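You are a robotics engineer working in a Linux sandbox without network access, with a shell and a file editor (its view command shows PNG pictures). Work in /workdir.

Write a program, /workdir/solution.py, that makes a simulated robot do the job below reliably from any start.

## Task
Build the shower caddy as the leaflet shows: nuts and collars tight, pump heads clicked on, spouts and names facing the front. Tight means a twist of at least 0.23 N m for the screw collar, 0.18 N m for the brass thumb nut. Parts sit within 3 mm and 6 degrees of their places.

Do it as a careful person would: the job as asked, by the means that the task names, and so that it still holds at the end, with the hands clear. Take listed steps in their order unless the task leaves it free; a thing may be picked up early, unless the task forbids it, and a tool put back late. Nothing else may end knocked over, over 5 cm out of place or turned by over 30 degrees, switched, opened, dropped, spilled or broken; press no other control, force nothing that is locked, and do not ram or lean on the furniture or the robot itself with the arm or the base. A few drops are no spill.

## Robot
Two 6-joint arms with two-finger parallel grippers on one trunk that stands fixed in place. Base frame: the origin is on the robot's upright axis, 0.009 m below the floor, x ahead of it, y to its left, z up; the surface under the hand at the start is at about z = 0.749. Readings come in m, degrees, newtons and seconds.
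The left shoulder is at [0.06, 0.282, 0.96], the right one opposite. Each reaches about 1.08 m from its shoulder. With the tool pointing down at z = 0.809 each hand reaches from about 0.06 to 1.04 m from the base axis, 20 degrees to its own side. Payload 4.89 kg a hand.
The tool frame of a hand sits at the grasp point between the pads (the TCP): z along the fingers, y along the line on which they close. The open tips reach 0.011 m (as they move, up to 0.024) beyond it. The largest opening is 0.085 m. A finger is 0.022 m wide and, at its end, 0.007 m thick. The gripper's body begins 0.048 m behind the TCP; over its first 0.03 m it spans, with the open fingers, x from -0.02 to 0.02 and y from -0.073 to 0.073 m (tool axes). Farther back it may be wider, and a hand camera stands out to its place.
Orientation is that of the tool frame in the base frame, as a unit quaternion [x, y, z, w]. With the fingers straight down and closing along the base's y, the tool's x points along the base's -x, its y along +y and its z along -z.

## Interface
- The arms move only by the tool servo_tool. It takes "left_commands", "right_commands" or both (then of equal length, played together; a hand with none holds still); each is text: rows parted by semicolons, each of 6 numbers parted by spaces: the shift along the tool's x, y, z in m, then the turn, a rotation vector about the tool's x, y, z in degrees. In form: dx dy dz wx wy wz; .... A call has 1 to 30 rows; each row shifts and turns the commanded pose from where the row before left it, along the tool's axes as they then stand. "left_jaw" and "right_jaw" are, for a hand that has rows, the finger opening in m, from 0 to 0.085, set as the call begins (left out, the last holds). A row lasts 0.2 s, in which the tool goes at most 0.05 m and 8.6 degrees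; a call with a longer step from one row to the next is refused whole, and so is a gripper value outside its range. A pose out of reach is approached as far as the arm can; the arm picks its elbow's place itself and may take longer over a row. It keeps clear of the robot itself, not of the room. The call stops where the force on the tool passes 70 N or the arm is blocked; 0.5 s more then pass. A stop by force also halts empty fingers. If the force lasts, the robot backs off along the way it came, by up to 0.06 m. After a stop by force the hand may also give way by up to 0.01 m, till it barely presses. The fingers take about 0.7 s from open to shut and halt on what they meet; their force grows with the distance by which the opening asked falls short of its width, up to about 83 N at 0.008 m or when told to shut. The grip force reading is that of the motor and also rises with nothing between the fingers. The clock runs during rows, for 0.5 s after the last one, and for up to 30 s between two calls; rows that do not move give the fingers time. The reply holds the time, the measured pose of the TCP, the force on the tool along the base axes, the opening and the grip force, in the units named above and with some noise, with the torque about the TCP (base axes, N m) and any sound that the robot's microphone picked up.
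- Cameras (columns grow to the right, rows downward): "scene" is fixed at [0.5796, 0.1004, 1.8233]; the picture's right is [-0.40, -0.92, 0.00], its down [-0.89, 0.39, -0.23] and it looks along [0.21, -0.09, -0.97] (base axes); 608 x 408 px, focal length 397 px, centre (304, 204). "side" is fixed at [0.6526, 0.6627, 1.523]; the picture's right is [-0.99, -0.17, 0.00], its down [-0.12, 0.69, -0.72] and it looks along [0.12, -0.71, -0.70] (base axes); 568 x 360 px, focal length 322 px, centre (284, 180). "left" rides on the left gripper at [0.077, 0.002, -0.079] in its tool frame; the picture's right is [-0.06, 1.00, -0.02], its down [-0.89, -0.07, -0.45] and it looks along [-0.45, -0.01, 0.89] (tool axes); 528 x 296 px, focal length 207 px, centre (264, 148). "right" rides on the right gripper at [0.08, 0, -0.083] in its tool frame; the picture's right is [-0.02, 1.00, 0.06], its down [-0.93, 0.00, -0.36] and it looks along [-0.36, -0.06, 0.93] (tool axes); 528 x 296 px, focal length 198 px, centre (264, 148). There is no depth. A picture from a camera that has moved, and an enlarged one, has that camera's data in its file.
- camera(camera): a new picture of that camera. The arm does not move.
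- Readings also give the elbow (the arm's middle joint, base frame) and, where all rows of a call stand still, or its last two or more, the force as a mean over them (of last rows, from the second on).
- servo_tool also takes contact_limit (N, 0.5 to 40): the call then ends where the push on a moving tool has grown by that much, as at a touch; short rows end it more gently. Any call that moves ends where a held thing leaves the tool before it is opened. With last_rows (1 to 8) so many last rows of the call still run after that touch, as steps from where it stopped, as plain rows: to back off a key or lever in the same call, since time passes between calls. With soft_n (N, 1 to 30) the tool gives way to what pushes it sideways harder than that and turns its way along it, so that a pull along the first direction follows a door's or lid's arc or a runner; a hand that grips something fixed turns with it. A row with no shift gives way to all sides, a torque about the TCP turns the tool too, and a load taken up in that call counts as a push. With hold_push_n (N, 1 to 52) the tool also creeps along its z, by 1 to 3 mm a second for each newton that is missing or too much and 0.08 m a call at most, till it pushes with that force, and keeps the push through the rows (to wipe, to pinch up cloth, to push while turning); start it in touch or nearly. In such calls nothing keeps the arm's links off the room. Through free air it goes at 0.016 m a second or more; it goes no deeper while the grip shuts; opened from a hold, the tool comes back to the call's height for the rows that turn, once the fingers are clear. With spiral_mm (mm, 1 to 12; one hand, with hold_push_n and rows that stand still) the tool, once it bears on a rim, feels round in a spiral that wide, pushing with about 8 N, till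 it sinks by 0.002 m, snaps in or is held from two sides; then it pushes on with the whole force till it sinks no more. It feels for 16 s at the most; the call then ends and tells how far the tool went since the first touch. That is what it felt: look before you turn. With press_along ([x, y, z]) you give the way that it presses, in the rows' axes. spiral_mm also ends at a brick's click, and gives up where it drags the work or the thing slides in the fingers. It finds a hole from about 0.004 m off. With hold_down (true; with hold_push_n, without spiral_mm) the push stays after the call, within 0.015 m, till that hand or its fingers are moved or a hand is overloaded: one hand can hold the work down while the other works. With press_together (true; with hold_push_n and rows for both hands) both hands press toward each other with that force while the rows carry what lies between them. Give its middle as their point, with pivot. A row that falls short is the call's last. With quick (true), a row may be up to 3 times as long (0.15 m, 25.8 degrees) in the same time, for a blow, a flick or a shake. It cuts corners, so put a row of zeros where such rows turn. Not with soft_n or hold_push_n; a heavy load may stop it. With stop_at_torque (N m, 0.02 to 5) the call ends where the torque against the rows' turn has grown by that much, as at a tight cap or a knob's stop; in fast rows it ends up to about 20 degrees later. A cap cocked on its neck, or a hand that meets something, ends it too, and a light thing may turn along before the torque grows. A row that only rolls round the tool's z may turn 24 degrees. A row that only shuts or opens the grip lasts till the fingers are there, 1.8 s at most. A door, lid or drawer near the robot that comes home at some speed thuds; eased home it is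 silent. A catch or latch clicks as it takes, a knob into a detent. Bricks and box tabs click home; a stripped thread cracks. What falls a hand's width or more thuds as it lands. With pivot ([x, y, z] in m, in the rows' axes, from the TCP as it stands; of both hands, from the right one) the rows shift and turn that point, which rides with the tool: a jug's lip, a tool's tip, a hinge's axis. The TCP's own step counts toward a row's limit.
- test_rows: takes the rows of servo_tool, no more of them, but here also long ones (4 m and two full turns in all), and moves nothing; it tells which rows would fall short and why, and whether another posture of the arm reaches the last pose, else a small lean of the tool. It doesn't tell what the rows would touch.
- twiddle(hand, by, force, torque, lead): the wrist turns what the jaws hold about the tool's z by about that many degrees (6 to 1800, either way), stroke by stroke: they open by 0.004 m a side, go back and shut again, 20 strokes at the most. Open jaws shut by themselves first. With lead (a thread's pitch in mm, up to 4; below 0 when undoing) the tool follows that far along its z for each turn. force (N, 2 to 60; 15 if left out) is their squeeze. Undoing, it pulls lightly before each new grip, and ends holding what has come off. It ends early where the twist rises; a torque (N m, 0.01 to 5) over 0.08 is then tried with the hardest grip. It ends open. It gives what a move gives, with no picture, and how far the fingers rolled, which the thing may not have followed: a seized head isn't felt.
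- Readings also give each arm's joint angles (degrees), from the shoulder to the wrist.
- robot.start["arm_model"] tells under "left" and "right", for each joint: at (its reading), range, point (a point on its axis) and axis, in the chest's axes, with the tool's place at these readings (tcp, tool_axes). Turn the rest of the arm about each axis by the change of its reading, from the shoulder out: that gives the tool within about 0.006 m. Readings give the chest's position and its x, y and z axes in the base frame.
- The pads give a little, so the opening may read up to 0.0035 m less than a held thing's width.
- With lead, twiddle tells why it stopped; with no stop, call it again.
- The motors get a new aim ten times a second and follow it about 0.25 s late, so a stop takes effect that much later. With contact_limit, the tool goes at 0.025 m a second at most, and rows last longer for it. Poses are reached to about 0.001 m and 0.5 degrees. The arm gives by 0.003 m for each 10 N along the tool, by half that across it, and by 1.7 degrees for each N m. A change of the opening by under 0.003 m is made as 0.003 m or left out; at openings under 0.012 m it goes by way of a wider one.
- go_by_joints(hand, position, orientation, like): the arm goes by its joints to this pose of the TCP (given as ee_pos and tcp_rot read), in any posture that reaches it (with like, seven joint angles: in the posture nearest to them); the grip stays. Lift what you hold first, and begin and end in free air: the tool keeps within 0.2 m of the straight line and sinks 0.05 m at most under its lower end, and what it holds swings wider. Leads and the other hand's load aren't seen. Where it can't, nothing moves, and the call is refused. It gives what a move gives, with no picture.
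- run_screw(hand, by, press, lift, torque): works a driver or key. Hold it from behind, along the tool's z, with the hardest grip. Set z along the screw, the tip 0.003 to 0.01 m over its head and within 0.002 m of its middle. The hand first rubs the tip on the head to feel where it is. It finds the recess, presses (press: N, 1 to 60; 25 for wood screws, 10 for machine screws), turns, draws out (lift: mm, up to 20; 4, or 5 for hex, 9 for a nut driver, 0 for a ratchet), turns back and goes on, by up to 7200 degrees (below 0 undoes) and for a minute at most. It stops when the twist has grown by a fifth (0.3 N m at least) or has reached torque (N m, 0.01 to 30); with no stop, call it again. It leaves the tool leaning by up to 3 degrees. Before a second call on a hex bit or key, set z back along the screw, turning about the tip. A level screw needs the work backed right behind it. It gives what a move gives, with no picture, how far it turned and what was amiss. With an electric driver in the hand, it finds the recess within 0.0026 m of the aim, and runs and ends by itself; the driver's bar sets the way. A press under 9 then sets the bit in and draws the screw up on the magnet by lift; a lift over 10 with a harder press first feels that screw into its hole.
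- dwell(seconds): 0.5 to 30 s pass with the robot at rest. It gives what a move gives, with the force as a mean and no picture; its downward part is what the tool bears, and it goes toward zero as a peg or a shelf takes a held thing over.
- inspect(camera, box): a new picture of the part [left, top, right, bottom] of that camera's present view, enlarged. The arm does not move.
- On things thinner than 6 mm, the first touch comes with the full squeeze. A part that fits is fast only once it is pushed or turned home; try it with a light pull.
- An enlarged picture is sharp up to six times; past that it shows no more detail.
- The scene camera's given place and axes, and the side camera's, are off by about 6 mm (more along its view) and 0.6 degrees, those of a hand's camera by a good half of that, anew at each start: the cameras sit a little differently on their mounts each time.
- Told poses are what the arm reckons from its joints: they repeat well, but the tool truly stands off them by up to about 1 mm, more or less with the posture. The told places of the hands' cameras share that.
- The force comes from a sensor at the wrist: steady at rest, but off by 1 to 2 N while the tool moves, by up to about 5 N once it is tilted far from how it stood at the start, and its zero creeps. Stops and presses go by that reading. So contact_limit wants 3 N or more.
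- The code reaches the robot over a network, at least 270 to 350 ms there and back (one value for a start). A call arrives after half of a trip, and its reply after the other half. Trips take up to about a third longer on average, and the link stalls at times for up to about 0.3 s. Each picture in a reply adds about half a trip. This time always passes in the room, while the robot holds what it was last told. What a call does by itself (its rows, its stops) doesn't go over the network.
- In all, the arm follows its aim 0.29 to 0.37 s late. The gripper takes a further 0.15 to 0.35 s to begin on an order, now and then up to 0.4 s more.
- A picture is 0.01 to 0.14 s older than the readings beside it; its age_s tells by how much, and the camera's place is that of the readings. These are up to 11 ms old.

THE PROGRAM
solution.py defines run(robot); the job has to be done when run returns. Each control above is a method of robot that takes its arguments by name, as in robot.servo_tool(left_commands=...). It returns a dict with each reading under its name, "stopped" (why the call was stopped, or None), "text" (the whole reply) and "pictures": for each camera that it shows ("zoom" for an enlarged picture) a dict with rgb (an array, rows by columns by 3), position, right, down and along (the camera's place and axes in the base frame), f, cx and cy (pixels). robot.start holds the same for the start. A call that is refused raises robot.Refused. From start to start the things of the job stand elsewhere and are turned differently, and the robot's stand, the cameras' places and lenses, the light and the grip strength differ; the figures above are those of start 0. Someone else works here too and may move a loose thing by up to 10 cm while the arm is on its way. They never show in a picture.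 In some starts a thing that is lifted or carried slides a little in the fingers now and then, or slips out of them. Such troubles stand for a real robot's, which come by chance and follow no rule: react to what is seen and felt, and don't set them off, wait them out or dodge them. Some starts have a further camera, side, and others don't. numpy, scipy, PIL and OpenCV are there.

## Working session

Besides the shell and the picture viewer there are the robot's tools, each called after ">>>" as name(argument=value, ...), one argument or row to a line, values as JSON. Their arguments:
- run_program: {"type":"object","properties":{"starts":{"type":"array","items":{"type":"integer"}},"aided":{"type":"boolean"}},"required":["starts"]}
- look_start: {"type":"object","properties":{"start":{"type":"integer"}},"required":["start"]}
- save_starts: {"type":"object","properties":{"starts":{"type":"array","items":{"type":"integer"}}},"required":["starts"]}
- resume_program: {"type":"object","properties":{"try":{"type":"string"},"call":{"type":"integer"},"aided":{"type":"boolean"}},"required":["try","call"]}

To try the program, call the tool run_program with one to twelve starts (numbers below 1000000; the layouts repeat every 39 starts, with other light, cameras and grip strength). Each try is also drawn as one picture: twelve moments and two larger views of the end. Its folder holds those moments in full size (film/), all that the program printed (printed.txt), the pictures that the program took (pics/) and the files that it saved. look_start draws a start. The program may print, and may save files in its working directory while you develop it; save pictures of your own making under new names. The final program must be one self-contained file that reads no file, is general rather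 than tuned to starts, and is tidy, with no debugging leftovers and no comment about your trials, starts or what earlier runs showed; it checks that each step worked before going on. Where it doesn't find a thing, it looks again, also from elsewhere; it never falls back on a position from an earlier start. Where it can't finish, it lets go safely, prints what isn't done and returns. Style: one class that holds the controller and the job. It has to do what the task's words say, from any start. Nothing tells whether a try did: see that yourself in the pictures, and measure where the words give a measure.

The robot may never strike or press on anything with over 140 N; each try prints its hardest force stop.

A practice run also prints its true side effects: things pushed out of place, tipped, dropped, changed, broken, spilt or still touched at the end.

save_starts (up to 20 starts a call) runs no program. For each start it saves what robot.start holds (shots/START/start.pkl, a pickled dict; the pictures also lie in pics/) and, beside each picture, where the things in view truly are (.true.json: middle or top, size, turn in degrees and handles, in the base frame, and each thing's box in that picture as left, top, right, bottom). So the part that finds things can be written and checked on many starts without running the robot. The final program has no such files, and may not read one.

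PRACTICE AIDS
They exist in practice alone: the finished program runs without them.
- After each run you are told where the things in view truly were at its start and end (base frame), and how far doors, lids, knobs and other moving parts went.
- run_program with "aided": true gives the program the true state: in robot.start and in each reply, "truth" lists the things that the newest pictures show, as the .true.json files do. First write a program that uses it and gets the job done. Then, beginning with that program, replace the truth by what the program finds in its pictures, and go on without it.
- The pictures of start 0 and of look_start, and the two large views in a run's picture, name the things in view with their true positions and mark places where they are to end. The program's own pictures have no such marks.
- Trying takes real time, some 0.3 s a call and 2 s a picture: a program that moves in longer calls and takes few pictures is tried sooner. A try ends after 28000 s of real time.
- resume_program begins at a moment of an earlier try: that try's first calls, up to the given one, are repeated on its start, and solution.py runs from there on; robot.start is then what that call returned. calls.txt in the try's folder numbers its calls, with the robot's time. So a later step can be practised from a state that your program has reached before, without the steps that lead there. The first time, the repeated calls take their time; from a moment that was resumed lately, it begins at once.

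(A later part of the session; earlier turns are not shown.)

```bash
cd /workdir; ls; ls dev runs; cat dev/lib0.py dev/e3lib.py dev/e7.py
```

```text
dev
pics
runs
shots
solution.py
start0
view
dev:
e1.py
e2.py
e3.py
e3lib.py
e4.py
e5.py
e6.py
e7.py
g1.py
g2.py
g3.py
g4.py
lib0.py
mont.py
ortho.py
truth.py
vis.py

runs:
003_start0
004_start0
005_start0
006_start0
007_start0
008_start0
009_start0
010_start0
import numpy as np, time, os, pickle
from scipy.spatial.transform import Rotation as Rot
DOWN=np.array([[-1.,0,0],[0,1,0],[0,0,-1]])
def rz(a): return Rot.from_euler('z',a,degrees=True).as_matrix()
def ry(a): return Rot.from_euler('y',a,degrees=True).as_matrix()
def rx(a): return Rot.from_euler('x',a,degrees=True).as_matrix()
def ori(yaw=0,tilt=0,roll=0): return rz(yaw)@ry(-tilt)@rx(roll)@DOWN
class B:
    def __init__(s,robot):
        s.r=robot; s.last=dict(robot.start); s.n=0; s.dt=0; s.log=open('log.txt','w',buffering=1)
        if 'left_ee_pos' not in s.last: s.call('dwell',seconds=.5)
        s.cmd={h:s.pose(h) for h in ('left','right')}
    def pose(s,h): return np.array(s.last[h+'_ee_pos']),Rot.from_quat(s.last[h+'_tcp_rot']).as_matrix()
    def call(s,name,**k):
        t=time.time(); r=getattr(s.r,name)(**k); s.last.update(r); s.dt=time.time()-t; s.n+=1; return r
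    def show(s,h,tag=''):
        L=s.last; p,R=s.pose(h)
        print(tag,'#',s.n,'t',L['time_s'],'r%.1f'%s.dt,h[0],np.round(p,4),np.round(Rot.from_matrix(R@DOWN.T).as_euler('ZYX',degrees=True),2),'F',L[h+'_contact_force'],'T',L[h+'_wrist_torque'],'gap',L[h+'_finger_gap'],L[h+'_gripper_force'],'elb',L[h+'_joint angles'][3],[l.replace('; the commanded pose now lies on the row\'s line, as far along as the tool got','') for l in L['text'].split('\n') if not l.startswith(('left_','right_','chest','time_s','left joints','right joints'))],file=s.log)
    def rows(s,p0,R0,p,R,v=.04,w=8):
        rv=Rot.from_matrix(R0.T@R).as_rotvec(degrees=True)
        n=max(1,int(np.ceil(max(np.linalg.norm(p-p0)/v,np.linalg.norm(rv)/w))))
        out=[]
        for i in range(n):
            Ri=R0@Rot.from_rotvec(rv*i/n,degrees=True).as_matrix()
            out.append(np.r_[Ri.T@(p-p0)/n,rv/n])
        return out
    def send(s,h,rows,jaw=None,**k):
        for i in range(0,len(rows),30):
            a={h+'_commands':'; '.join(' '.join('%.6f'%x for x in r) for r in rows[i:i+30])}
            if jaw is not None: a[h+'_jaw']=jaw
            r=s.call('servo_tool',**a,**k)
            if r['stopped']: break
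        return r
    def go(s,h,p,R=None,v=.04,w=8,jaw=None,still=0,**k):
        p0,R0=s.cmd[h]; p=np.array(p,float); R=R0 if R is None else R
        r=s.send(h,s.rows(p0,R0,p,R,v,w)+[np.zeros(6)]*still,jaw,**k)
        s.cmd[h]=s.pose(h) if r['stopped'] or 'short' in r['text'] or np.linalg.norm(s.pose(h)[0]-p)>.012 else (p,R)
        if r['stopped'] or 'short' in r['text'] or 'sound' in r['text']: s.show(h,'  !')
        return r
    def sync(s,h): s.cmd[h]=s.pose(h)
    def by(s,h,d,**k): return s.go(h,s.cmd[h][0]+d,**k)
    def jaw(s,h,j,n=1): return s.send(h,[np.zeros(6)]*n,j)
    def cam(s,c):
        r=s.call('camera',camera=c); return r['pictures'][c]
    def zoom(s,c,P,z,pic=None):
        pic=pic or s.cam(c); u,v=proj(pic,P); H,W=pic['rgb'].shape[:2]; w,h=W/z/2,H/z/2
        u=np.clip(u,w,W-w); v=np.clip(v,h,H-h)
        return s.call('inspect',camera=c,box=[int(u-w),int(v-h),int(u+w),int(v+h)])['pictures']['zoom']
def proj(p,P):
    d=np.asarray(P)-p['position']; z=d@p['along']
    return np.stack([p['cx']+p['f']*(d@p['right'])/z,p['cy']+p['f']*(d@p['down'])/z],-1)
def mount(robot,h):
    s=pickle.load(open('/workdir/shots/%s/start.pkl'%os.getcwd().split('start')[-1].split('_')[0],'rb')); p=s['pictures'][h]; R=Rot.from_quat(s[h+'_tcp_rot']).as_matrix()
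    return R.T@(p['position']-s[h+'_ee_pos']),R.T@np.array([p['right'],p['down'],p['along']]).T,p
def fake(b,h):
    t,C,p=mount(b.r,h); P,R=b.pose(h); A=R@C
    return dict(p,position=P+R@t,right=A[:,0],down=A[:,1],along=A[:,2])
def lookat(b,h,T,d,yaw,tilt,zs,roll=0,extra=()):
    t,C,p=mount(b.r,h); R=ori(yaw,tilt,roll)
    pos=np.array(T)-R@(C@np.array([0,-.15,1])/1.011)*d-R@t
    b.go(h,pos,R,still=2)
    e=np.linalg.norm(b.pose(h)[0]-pos)
    if e>.003 or b.last['stopped']: print('short',T,yaw,tilt,e,b.last['stopped'])
    for z in zs: b.zoom(h,T,z,fake(b,h))
    for T,z in extra: b.zoom(h,T,z,fake(b,h))
S=1.0286e-3; Z=.7492
def tip(g): return .0246-(.057-np.sqrt(.057**2-(g/2-.0055)**2))
def W(pose,l): return np.array([pose[0],pose[1],Z])+rz(pose[2])@np.array(l,float)*S
UP=np.array([0,0,1.])
def pick(b,h,P,R,w,op,sq=.004,hi=.98):
    T=P-R[:,2]*tip(w)
    b.go(h,[T[0],T[1],hi],R,jaw=op); b.go(h,T+.02*UP); b.go(h,T,v=.005,contact_limit=8); b.jaw(h,max(0,w-sq)); b.show(h,'grip')
    b.by(h,.01*UP,v=.005,still=3); b.show(h,'lift')
def put(b,h,P,R,w,gap,hi=.98,zoom=None):
    T=P-R[:,2]*tip(w)
    p=b.cmd[h][0].copy(); p[2]=hi; b.go(h,p); b.go(h,[T[0],T[1],hi],R); b.go(h,T+gap*UP,still=2); b.show(h,'over')
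    if zoom: b.zoom(h,P-zoom[0]*UP,zoom[1],fake(b,h))
    b.go(h,T-.003*UP,v=.002,contact_limit=5); b.show(h,'down %.1f'%(1000*(b.pose(h)[0]-T)[2]))
    return T
def spiral(b,h,T,f=8):
    if (b.pose(h)[0]-T)[2]>.002:
        R=b.cmd[h][1]
        b.send(h,[np.zeros(6)]*3,hold_push_n=f,spiral_mm=3,press_along=list(-R[2])); b.sync(h); b.show(h,'spiral %s'%np.round(1000*(b.pose(h)[0]-T),1))
def leave(b,h,op,hi=.98):
    b.jaw(h,op); p=b.cmd[h][0].copy(); p[2]=hi; b.go(h,p)
B0=(.89815,-.0506,-103.4); B1=(.855,0,-90)
def run(robot):
    b=B(robot); h='left'; Z6=[np.zeros(6)]
    def tr(h,z=5):
        b.zoom(h,b.pose(h)[0]-.015*UP,z,fake(b,h)); print('   ',[(t['name'],t['centre'],t['yaw'],t['tilt']) for t in b.last['truth'] if any(k in t['name'] for k in('nut','head','pump','collar'))],file=b.log)
    b.jaw(h,.018,2); b.show(h,'grip'); tr(h)
    for i in range(9):
        b.by(h,-.002*UP,still=2); b.show(h,'push')
        if b.last[h+'_contact_force'][2]>30: break
    tr(h)
    for i in range(9):
        b.by(h,.003*UP,still=2); b.show(h,'pull')
        if b.last[h+'_contact_force'][2]<-3: break
    tr(h)
    b.sync(h); p,R=b.cmd[h]; c=R[:,2]*.024; b.go(h,p+c-rz(-10)@c,rz(-10)@R,w=3,still=2,stop_at_torque=.2); b.show(h,'turn'); tr(h)
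    b.jaw(h,.04); b.by(h,[-.02,0,.03]); tr(h,3); b.go(h,[.6,.3,1.0])
    h='right'
    def turn(a,step,w,still=0,**k):
        p,R=b.cmd[h]; n=int(np.ceil(abs(a)/step)); c=R[:,2]*tip(w)
        r=b.send(h,[np.r_[0,0,0,R.T@UP*a/n]]*n+Z6*still,pivot=list(R.T@c),**k)
        if r['stopped']: b.sync(h)
        else: b.cmd[h]=(p+c-rz(a)@c,rz(a)@R)
        b.show(h,'turn %d'%a)
    P=W(B1,[126,28,119]); P[0]-=.0008; P[1]+=.0005; R=ori(40,15)
    b.go(h,[.7,-.2,1.0]); b.go(h,P-R[:,2]*.07,R,jaw=.036); b.go(h,P-R[:,2]*tip(25*S)); b.show(h,'free'); tr(h); b.jaw(h,.019,3); b.show(h,'nut')
    for i in range(3): turn(-6,1,25*S); tr(h)
    for i in range(7): turn(6,1,25*S); tr(h)
    for i in range(4): turn(-25,1,25*S,stop_at_torque=.25); tr(h)
```

```bash
cd /workdir; cut -c1-900 runs/010_start0/log.txt | tail -60; tail -5 runs/010_start0/calls.txt | cut -c1-300; grep -c heard runs/*/log.txt
```

```text
grip # 1 t 661.0 r3.9 l [ 0.8774 -0.0712  0.9465] [  0.35 -15.17  -0.05] F [1.4, 0.8, 0.7] T [-0.11, 0.14, -0.05] gap 0.0243 42.2 elb 3.4 []
    [('dip tube pump', [0.882, -0.072, 0.847], -117.0, 0), ('dip tube pump', [0.869, -0.334, 0.832], 146.0, 0), ('dip tube pump', [0.891, -0.386, 0.832], 96.0, 0), ('screw collar', [0.727, 0.182, 0.757], -94.0, 0), ('pump head', [0.665, 0.134, 0.759], -39.0, 0), ('screw collar', [0.883, -0.072, 0.881], -19.0, 0), ('pump head', [0.866, -0.072, 0.927], -91.0, 2), ('screw collar', [0.777, 0.275, 0.757], -77.0, 0)]
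push # 3 t 663.1 r4.1 l [ 0.8772 -0.0713  0.9443] [  0.24 -15.29  -0.03] F [2.2, 0.8, 2.2] T [-0.13, 0.21, -0.05] gap 0.0243 42.4 elb 5.6 []
push # 4 t 664.7 r3.8 l [ 0.8781 -0.0716  0.9442] [  0.24 -15.29  -0.03] F [1.7, 1.0, 3.1] T [-0.07, 0.22, -0.04] gap 0.0243 42.5 elb 4.1 []
push # 5 t 666.2 r3.7 l [ 0.877  -0.0713  0.9422] [  0.24 -15.4   -0.03] F [2.8, 1.0, 5.0] T [-0.15, 0.21, -0.05] gap 0.0243 42.4 elb 8.3 []
push # 6 t 667.8 r3.6 l [ 0.8774 -0.0716  0.9414] [  0.24 -15.29  -0.03] F [1.6, 0.1, 6.0] T [0.05, 0.28, 0.0] gap 0.0243 42.5 elb 6.7 []
push # 7 t 669.3 r3.4 l [ 0.8774 -0.0715  0.94  ] [  0.35 -15.51  -0.05] F [2.5, -0.1, 7.4] T [0.05, 0.25, 0.01] gap 0.0243 42.3 elb 8.7 []
push # 8 t 670.9 r3.5 l [ 0.8774 -0.0709  0.9393] [  0.24 -15.51  -0.03] F [1.3, -0.9, 8.7] T [0.0, 0.17, 0.0] gap 0.0243 42.4 elb 9.9 []
push # 9 t 672.5 r3.4 l [ 0.8774 -0.0712  0.9376] [  0.35 -15.51  -0.05] F [2.2, 1.0, 8.7] T [-0.14, 0.23, -0.05] gap 0.0243 42.1 elb 10.5 []
push # 10 t 674.1 r3.6 l [ 0.8773 -0.0715  0.937 ] [  0.35 -15.63  -0.05] F [1.4, 1.7, 10.4] T [-0.17, 0.13, -0.07] gap 0.0243 42.9 elb 11.0 []
push # 11 t 675.6 r3.4 l [ 0.8773 -0.0716  0.9358] [  0.35 -15.74  -0.05] F [1.5, 1.9, 12.2] T [-0.17, 0.13, -0.07] gap 0.0243 41.4 elb 11.6 []
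    [('dip tube pump', [0.883, -0.072, 0.839], -117.0, 0), ('dip tube pump', [0.869, -0.334, 0.832], 146.0, 0), ('dip tube pump', [0.891, -0.386, 0.832], 96.0, 0), ('screw collar', [0.727, 0.182, 0.757], -94.0, 0), ('pump head', [0.665, 0.134, 0.759], -39.0, 0), ('screw collar', [0.883, -0.072, 0.877], -19.0, 0), ('pump head', [0.866, -0.072, 0.916], -91.0, 2), ('screw collar', [0.777, 0.275, 0.757], -77.0, 0)]
pull # 13 t 677.8 r4.0 l [ 0.8777 -0.0715  0.9371] [  0.35 -15.63  -0.05] F [1.2, 1.2, 9.9] T [-0.15, 0.13, -0.06] gap 0.0243 42.7 elb 10.6 []
pull # 14 t 679.4 r3.8 l [ 0.8778 -0.0716  0.9384] [  0.35 -15.51  -0.05] F [2.3, 0.4, 7.3] T [-0.03, 0.22, -0.04] gap 0.0243 42.3 elb 9.4 []
pull # 15 t 681.0 r3.4 l [ 0.8778 -0.0716  0.9398] [  0.35 -15.4   -0.05] F [1.9, 0.3, 4.8] T [-0.01, 0.16, -0.03] gap 0.0243 42.4 elb 8.3 []
pull # 16 t 682.5 r3.6 l [ 0.8779 -0.071   0.9417] [  0.25 -15.29  -0.15] F [1.8, 0.2, 2.9] T [-0.14, 0.19, -0.06] gap 0.0243 42.3 elb 7.2 []
pull # 17 t 684.0 r3.5 l [ 0.8776 -0.0709  0.9435] [  0.35 -15.29  -0.05] F [1.6, 0.2, 1.5] T [-0.05, 0.14, -0.04] gap 0.0243 42.4 elb 5.7 []
pull # 18 t 685.7 r3.1 l [ 0.8775 -0.0708  0.9457] [  0.35 -15.17  -0.05] F [2.0, 0.5, -1.6] T [-0.06, 0.22, -0.05] gap 0.0243 41.6 elb 4.1 []
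pull # 19 t 687.3 r2.9 l [ 0.8776 -0.0708  0.9463] [  0.35 -15.17  -0.05] F [1.1, -0.3, -6.8] T [-0.03, 0.36, -0.04] gap 0.0243 41.8 elb 2.1 []
    [('dip tube pump', [0.883, -0.072, 0.849], -117.0, 0), ('dip tube pump', [0.869, -0.334, 0.832], 146.0, 0), ('dip tube pump', [0.891, -0.386, 0.832], 96.0, 0), ('screw collar', [0.727, 0.182, 0.757], -94.0, 0), ('pump head', [0.665, 0.134, 0.759], -39.0, 0), ('screw collar', [0.883, -0.072, 0.883], -19.0, 0), ('pump head', [0.866, -0.072, 0.927], -91.0, 2), ('screw collar', [0.777, 0.275, 0.757], -77.0, 0)]
turn # 21 t 690.0 r5.9 l [ 0.8782 -0.07    0.9468] [-9.840e+00 -1.488e+01  1.000e-02] F [1.2, 0.9, -8.5] T [-0.09, 0.29, -0.04] gap 0.0243 41.8 elb 11.5 []
    [('dip tube pump', [0.883, -0.072, 0.849], -119.0, 0), ('dip tube pump', [0.869, -0.334, 0.832], 146.0, 0), ('dip tube pump', [0.891, -0.386, 0.832], 96.0, 0), ('screw collar', [0.727, 0.182, 0.757], -94.0, 0), ('pump head', [0.665, 0.134, 0.759], -39.0, 0), ('screw collar', [0.883, -0.072, 0.882], -21.0, 0), ('pump head', [0.867, -0.069, 0.927], -101.0, 1), ('screw collar', [0.777, 0.275, 0.757], -77.0, 0)]
    [('dip tube pump', [0.883, -0.071, 0.848], -119.0, 0), ('dip tube pump', [0.869, -0.334, 0.832], 146.0, 0), ('dip tube pump', [0.891, -0.386, 0.832], 96.0, 0), ('screw collar', [0.727, 0.182, 0.757], -94.0, 0), ('pump head', [0.665, 0.134, 0.759], -39.0, 0), ('screw collar', [0.883, -0.071, 0.882], -21.0, 0), ('pump head', [0.866, -0.068, 0.926], -101.0, 2), ('screw collar', [0.777, 0.275, 0.757], -77.0, 0)]
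free # 29 t 704.0 r0.9 r [ 0.8782 -0.1336  0.8952] [ 39.89 -14.87  -0.14] F [0.7, 0.0, -0.7] T [0.04, 0.06, 0.06] gap 0.0365 0.1 elb 57.8 []
    [('dip tube pump', [0.883, -0.071, 0.848], -119.0, 0), ('dip tube pump', [0.869, -0.334, 0.832], 146.0, 0), ('dip tube pump', [0.891, -0.386, 0.832], 96.0, 0), ('screw collar', [0.727, 0.182, 0.757], -94.0, 0), ('pump head', [0.665, 0.134, 0.759], -39.0, 0), ('screw collar', [0.883, -0.071, 0.882], -21.0, 0), ('pump head', [0.866, -0.068, 0.926], -101.0, 2), ('screw collar', [0.777, 0.275, 0.757], -77.0, 0)]
nut # 31 t 707.2 r4.7 r [ 0.8777 -0.1333  0.8953] [ 40.13 -14.91  -0.06] F [2.4, 0.0, -0.6] T [-0.4, -0.17, 0.02] gap 0.0256 48.9 elb 57.9 []
turn -6 # 32 t 709.4 r4.8 r [ 0.8775 -0.1329  0.8949] [ 34.88 -15.01  -0.14] F [-0.5, 0.7, 0.4] T [-0.13, -0.14, 0.61] gap 0.0256 49.8 elb 58.6 []
    [('dip tube pump', [0.883, -0.071, 0.848], -119.0, 0), ('dip tube pump', [0.869, -0.334, 0.832], 146.0, 0), ('dip tube pump', [0.891, -0.386, 0.832], 96.0, 0), ('screw collar', [0.727, 0.182, 0.757], -94.0, 0), ('pump head', [0.665, 0.134, 0.759], -39.0, 0), ('screw collar', [0.883, -0.071, 0.882], -21.0, 0), ('pump head', [0.866, -0.068, 0.926], -101.0, 2), ('screw collar', [0.777, 0.275, 0.757], -77.0, 0)]
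turn -6 # 34 t 712.0 r5.3 r [ 0.8776 -0.132   0.8948] [ 28.85 -14.97   0.07] F [1.5, -0.8, -0.6] T [0.11, 0.12, 0.43] gap 0.0256 49.3 elb 58.9 []
    [('dip tube pump', [0.883, -0.071, 0.848], -119.0, 0), ('dip tube pump', [0.869, -0.334, 0.832], 146.0, 0), ('dip tube pump', [0.891, -0.386, 0.832], 96.0, 0), ('screw collar', [0.727, 0.182, 0.757], -94.0, 0), ('pump head', [0.665, 0.134, 0.759], -39.0, 0), ('screw collar', [0.883, -0.071, 0.882], -21.0, 0), ('pump head', [0.866, -0.068, 0.926], -101.0, 2), ('screw collar', [0.777, 0.275, 0.757], -77.0, 0)]
turn -6 # 36 t 714.7 r5.0 r [ 0.8777 -0.1314  0.8947] [ 22.68 -15.01   0.04] F [0.7, -0.6, -0.6] T [-0.01, -0.06, 0.31] gap 0.0253 47.3 elb 59.0 []
    [('dip tube pump', [0.883, -0.071, 0.848], -119.0, 0), ('dip tube pump', [0.869, -0.334, 0.832], 146.0, 0), ('dip tube pump', [0.891, -0.386, 0.832], 96.0, 0), ('screw collar', [0.727, 0.182, 0.757], -94.0, 0), ('pump head', [0.665, 0.134, 0.759], -39.0, 0), ('screw collar', [0.883, -0.071, 0.882], -21.0, 0), ('pump head', [0.866, -0.068, 0.926], -101.0, 2), ('screw collar', [0.777, 0.275, 0.757], -77.0, 0)]
turn 6 # 38 t 717.5 r5.4 r [ 0.8778 -0.1319  0.8946] [ 27.04 -14.94   0.19] F [-0.8, 1.0, -0.6] T [-0.18, -0.26, -0.37] gap 0.0256 49.1 elb 58.8 []
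    [('dip tube pump', [0.883, -0.071, 0.848], -119.0, 0), ('dip tube pump', [0.869, -0.334, 0.832], 146.0, 0), ('dip tube pump', [0.891, -0.386, 0.832], 96.0, 0), ('screw collar', [0.727, 0.182, 0.757], -94.0, 0), ('pump head', [0.665, 0.134, 0.759], -39.0, 0), ('screw collar', [0.883, -0.071, 0.882], -21.0, 0), ('pump head', [0.866, -0.068, 0.926], -101.0, 2), ('screw collar', [0.777, 0.275, 0.757], -77.0, 0)]
turn 6 # 40 t 720.1 r5.4 r [ 0.8779 -0.1324  0.8946] [ 33.01 -14.79   0.17] F [2.0, 2.3, -0.9] T [0.26, 0.12, -0.41] gap 0.0256 49.3 elb 58.3 []
    [('dip tube pump', [0.883, -0.071, 0.848], -119.0, 0), ('dip tube pump', [0.869, -0.334, 0.832], 146.0, 0), ('dip tube pump', [0.891, -0.386, 0.832], 96.0, 0), ('screw collar', [0.727, 0.182, 0.757], -94.0, 0), ('pump head', [0.665, 0.134, 0.759], -39.0, 0), ('screw collar', [0.883, -0.071, 0.882], -21.0, 0), ('pump head', [0.866, -0.068, 0.926], -101.0, 2), ('screw collar', [0.777, 0.275, 0.757], -77.0, 0)]
turn 6 # 42 t 722.9 r5.2 r [ 0.8782 -0.1328  0.8948] [ 39.38 -15.16   0.07] F [0.2, 1.8, -0.4] T [-0.25, -0.14, -0.39] gap 0.0256 49.2 elb 58.2 []
    [('dip tube pump', [0.883, -0.071, 0.848], -119.0, 0), ('dip tube pump', [0.869, -0.334, 0.832], 146.0, 0), ('dip tube pump', [0.891, -0.386, 0.832], 96.0, 0), ('screw collar', [0.727, 0.182, 0.757], -94.0, 0), ('pump head', [0.665, 0.134, 0.759], -39.0, 0), ('screw collar', [0.883, -0.071, 0.882], -21.0, 0), ('pump head', [0.866, -0.068, 0.926], -101.0, 2), ('screw collar', [0.777, 0.275, 0.757], -77.0, 0)]
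turn 6 # 44 t 725.7 r5.3 r [ 0.8787 -0.1331  0.8948] [ 45.57 -14.98   0.06] F [-0.4, 0.2, -0.3] T [-0.24, -0.17, -0.17] gap 0.0256 47.2 elb 57.0 []
    [('dip tube pump', [0.883, -0.071, 0.848], -119.0, 0), ('dip tube pump', [0.869, -0.334, 0.832], 146.0, 0), ('dip tube pump', [0.891, -0.386, 0.832], 96.0, 0), ('screw collar', [0.727, 0.182, 0.757], -94.0, 0), ('pump head', [0.665, 0.134, 0.759], -39.0, 0), ('screw collar', [0.883, -0.071, 0.882], -21.0, 0), ('pump head', [0.866, -0.068, 0.926], -101.0, 2), ('screw collar', [0.777, 0.275, 0.757], -77.0, 0)]
turn 6 # 46 t 728.4 r5.8 r [ 0.8789 -0.1337  0.8949] [ 51.56 -14.96  -0.21] F [-0.7, 1.1, -0.1] T [0.02, 0.12, -0.28] gap 0.0248 46.1 elb 56.1 []
    [('dip tube pump', [0.883, -0.071, 0.848], -119.0, 0), ('dip tube pump', [0.869, -0.334, 0.832], 146.0, 0), ('dip tube pump', [0.891, -0.386, 0.832], 96.0, 0), ('screw collar', [0.727, 0.182, 0.757], -94.0, 0), ('pump head', [0.665, 0.134, 0.759], -39.0, 0), ('screw collar', [0.883, -0.071, 0.882], -21.0, 0), ('pump head', [0.866, -0.068, 0.926], -101.0, 2), ('screw collar', [0.777, 0.275, 0.757], -77.0, 0)]
turn 6 # 48 t 731.2 r5.8 r [ 0.8794 -0.1341  0.8949] [ 57.12 -15.01  -0.06] F [0.3, 0.6, -0.1] T [0.06, 0.23, -0.44] gap 0.0253 45.7 elb 54.7 []
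    [('dip tube pump', [0.883, -0.071, 0.848], -119.0, 0), ('dip tube pump', [0.869, -0.334, 0.832], 146.0, 0), ('dip tube pump', [0.891, -0.386, 0.832], 96.0, 0), ('screw collar', [0.727, 0.182, 0.757], -94.0, 0), ('pump head', [0.665, 0.134, 0.759], -39.0, 0), ('screw collar', [0.883, -0.071, 0.882], -21.0, 0), ('pump head', [0.866, -0.068, 0.926], -101.0, 2), ('screw collar', [0.777, 0.275, 0.757], -77.0, 0)]
turn 6 # 50 t 734.0 r6.6 r [ 0.88   -0.1343  0.8947] [ 63.25 -14.98   0.22] F [0.6, 0.3, -0.6] T [-0.09, -0.37, -0.41] gap 0.0253 45.9 elb 52.9 []
    [('dip tube pump', [0.883, -0.071, 0.848], -119.0, 0), ('dip tube pump', [0.869, -0.334, 0.832], 146.0, 0), ('dip tube pump', [0.891, -0.386, 0.832], 96.0, 0), ('screw collar', [0.727, 0.182, 0.757], -94.0, 0), ('pump head', [0.665, 0.134, 0.759], -39.0, 0), ('screw collar', [0.883, -0.071, 0.882], -21.0, 0), ('pump head', [0.866, -0.068, 0.926], -101.0, 2), ('screw collar', [0.777, 0.275, 0.757], -77.0, 0)]
turn -25 # 52 t 736.0 r4.4 r [ 0.88   -0.1342  0.8947] [ 62.82 -14.98   0.28] F [1.6, 0.4, -0.5] T [0.06, -0.24, -0.34] gap 0.0248 45.3 elb 52.9 ['stopped in row 3 (right hand): the torque grew by the amount asked; the commanded pose is now the measured one']
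    [('dip tube pump', [0.883, -0.071, 0.848], -119.0, 0), ('dip tube pump', [0.869, -0.334, 0.832], 146.0, 0), ('dip tube pump', [0.891, -0.386, 0.832], 96.0, 0), ('screw collar', [0.727, 0.182, 0.757], -94.0, 0), ('pump head', [0.665, 0.134, 0.759], -39.0, 0), ('screw collar', [0.883, -0.071, 0.882], -21.0, 0), ('pump head', [0.866, -0.068, 0.926], -101.0, 2), ('screw collar', [0.777, 0.275, 0.757], -77.0, 0)]
turn -25 # 54 t 738.0 r4.5 r [ 0.88   -0.1342  0.8946] [ 62.3  -14.99   0.35] F [1.5, 0.4, -0.9] T [0.25, 0.4, -0.17] gap 0.0248 44.7 elb 53.0 ['stopped in row 3 (right hand): the torque grew by the amount asked; the commanded pose is now the measured one']
    [('dip tube pump', [0.883, -0.071, 0.848], -119.0, 0), ('dip tube pump', [0.869, -0.334, 0.832], 146.0, 0), ('dip tube pump', [0.891, -0.386, 0.832], 96.0, 0), ('screw collar', [0.727, 0.182, 0.757], -94.0, 0), ('pump head', [0.665, 0.134, 0.759], -39.0, 0), ('screw collar', [0.883, -0.071, 0.882], -21.0, 0), ('pump head', [0.866, -0.068, 0.926], -101.0, 2), ('screw collar', [0.777, 0.275, 0.757], -77.0, 0)]
turn -25 # 56 t 740.0 r4.6 r [ 0.88   -0.1341  0.8946] [ 61.79 -15.18   0.3 ] F [-1.1, 0.3, 1.2] T [0.1, 0.28, -0.11] gap 0.0248 45.0 elb 53.2 ['stopped in row 3 (right hand): the torque grew by the amount asked; the commanded pose is now the measured one']
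    [('dip tube pump', [0.883, -0.071, 0.848], -119.0, 0), ('dip tube pump', [0.869, -0.334, 0.832], 146.0, 0), ('dip tube pump', [0.891, -0.386, 0.832], 96.0, 0), ('screw collar', [0.727, 0.182, 0.757], -94.0, 0), ('pump head', [0.665, 0.134, 0.759], -39.0, 0), ('screw collar', [0.883, -0.071, 0.882], -21.0, 0), ('pump head', [0.866, -0.068, 0.926], -101.0, 2), ('screw collar', [0.777, 0.275, 0.757], -77.0, 0)]
turn -25 # 58 t 742.0 r4.1 r [ 0.88   -0.134   0.8945] [ 61.62 -15.08   0.38] F [-2.5, 0.6, 1.2] T [-0.14, 0.02, 0.02] gap 0.0248 45.4 elb 53.3 ['stopped in row 3 (right hand): the torque grew by the amount asked; the commanded pose is now the measured one']
    [('dip tube pump', [0.883, -0.071, 0.848], -119.0, 0), ('dip tube pump', [0.869, -0.334, 0.832], 146.0, 0), ('dip tube pump', [0.891, -0.386, 0.832], 96.0, 0), ('screw collar', [0.727, 0.182, 0.757], -94.0, 0), ('pump head', [0.665, 0.134, 0.759], -39.0, 0), ('screw collar', [0.883, -0.071, 0.882], -21.0, 0), ('pump head', [0.866, -0.068, 0.926], -101.0, 2), ('screw collar', [0.777, 0.275, 0.757], -77.0, 0)]
353 738.4 s inspect
354 740.0 s servo_tool
355 740.5 s inspect
356 742.0 s servo_tool
357 742.4 s inspect
runs/006_start0/log.txt:1
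runs/007_start0/log.txt:0
runs/008_start0/log.txt:0
runs/009_start0/log.txt:0
runs/010_start0/log.txt:0
```

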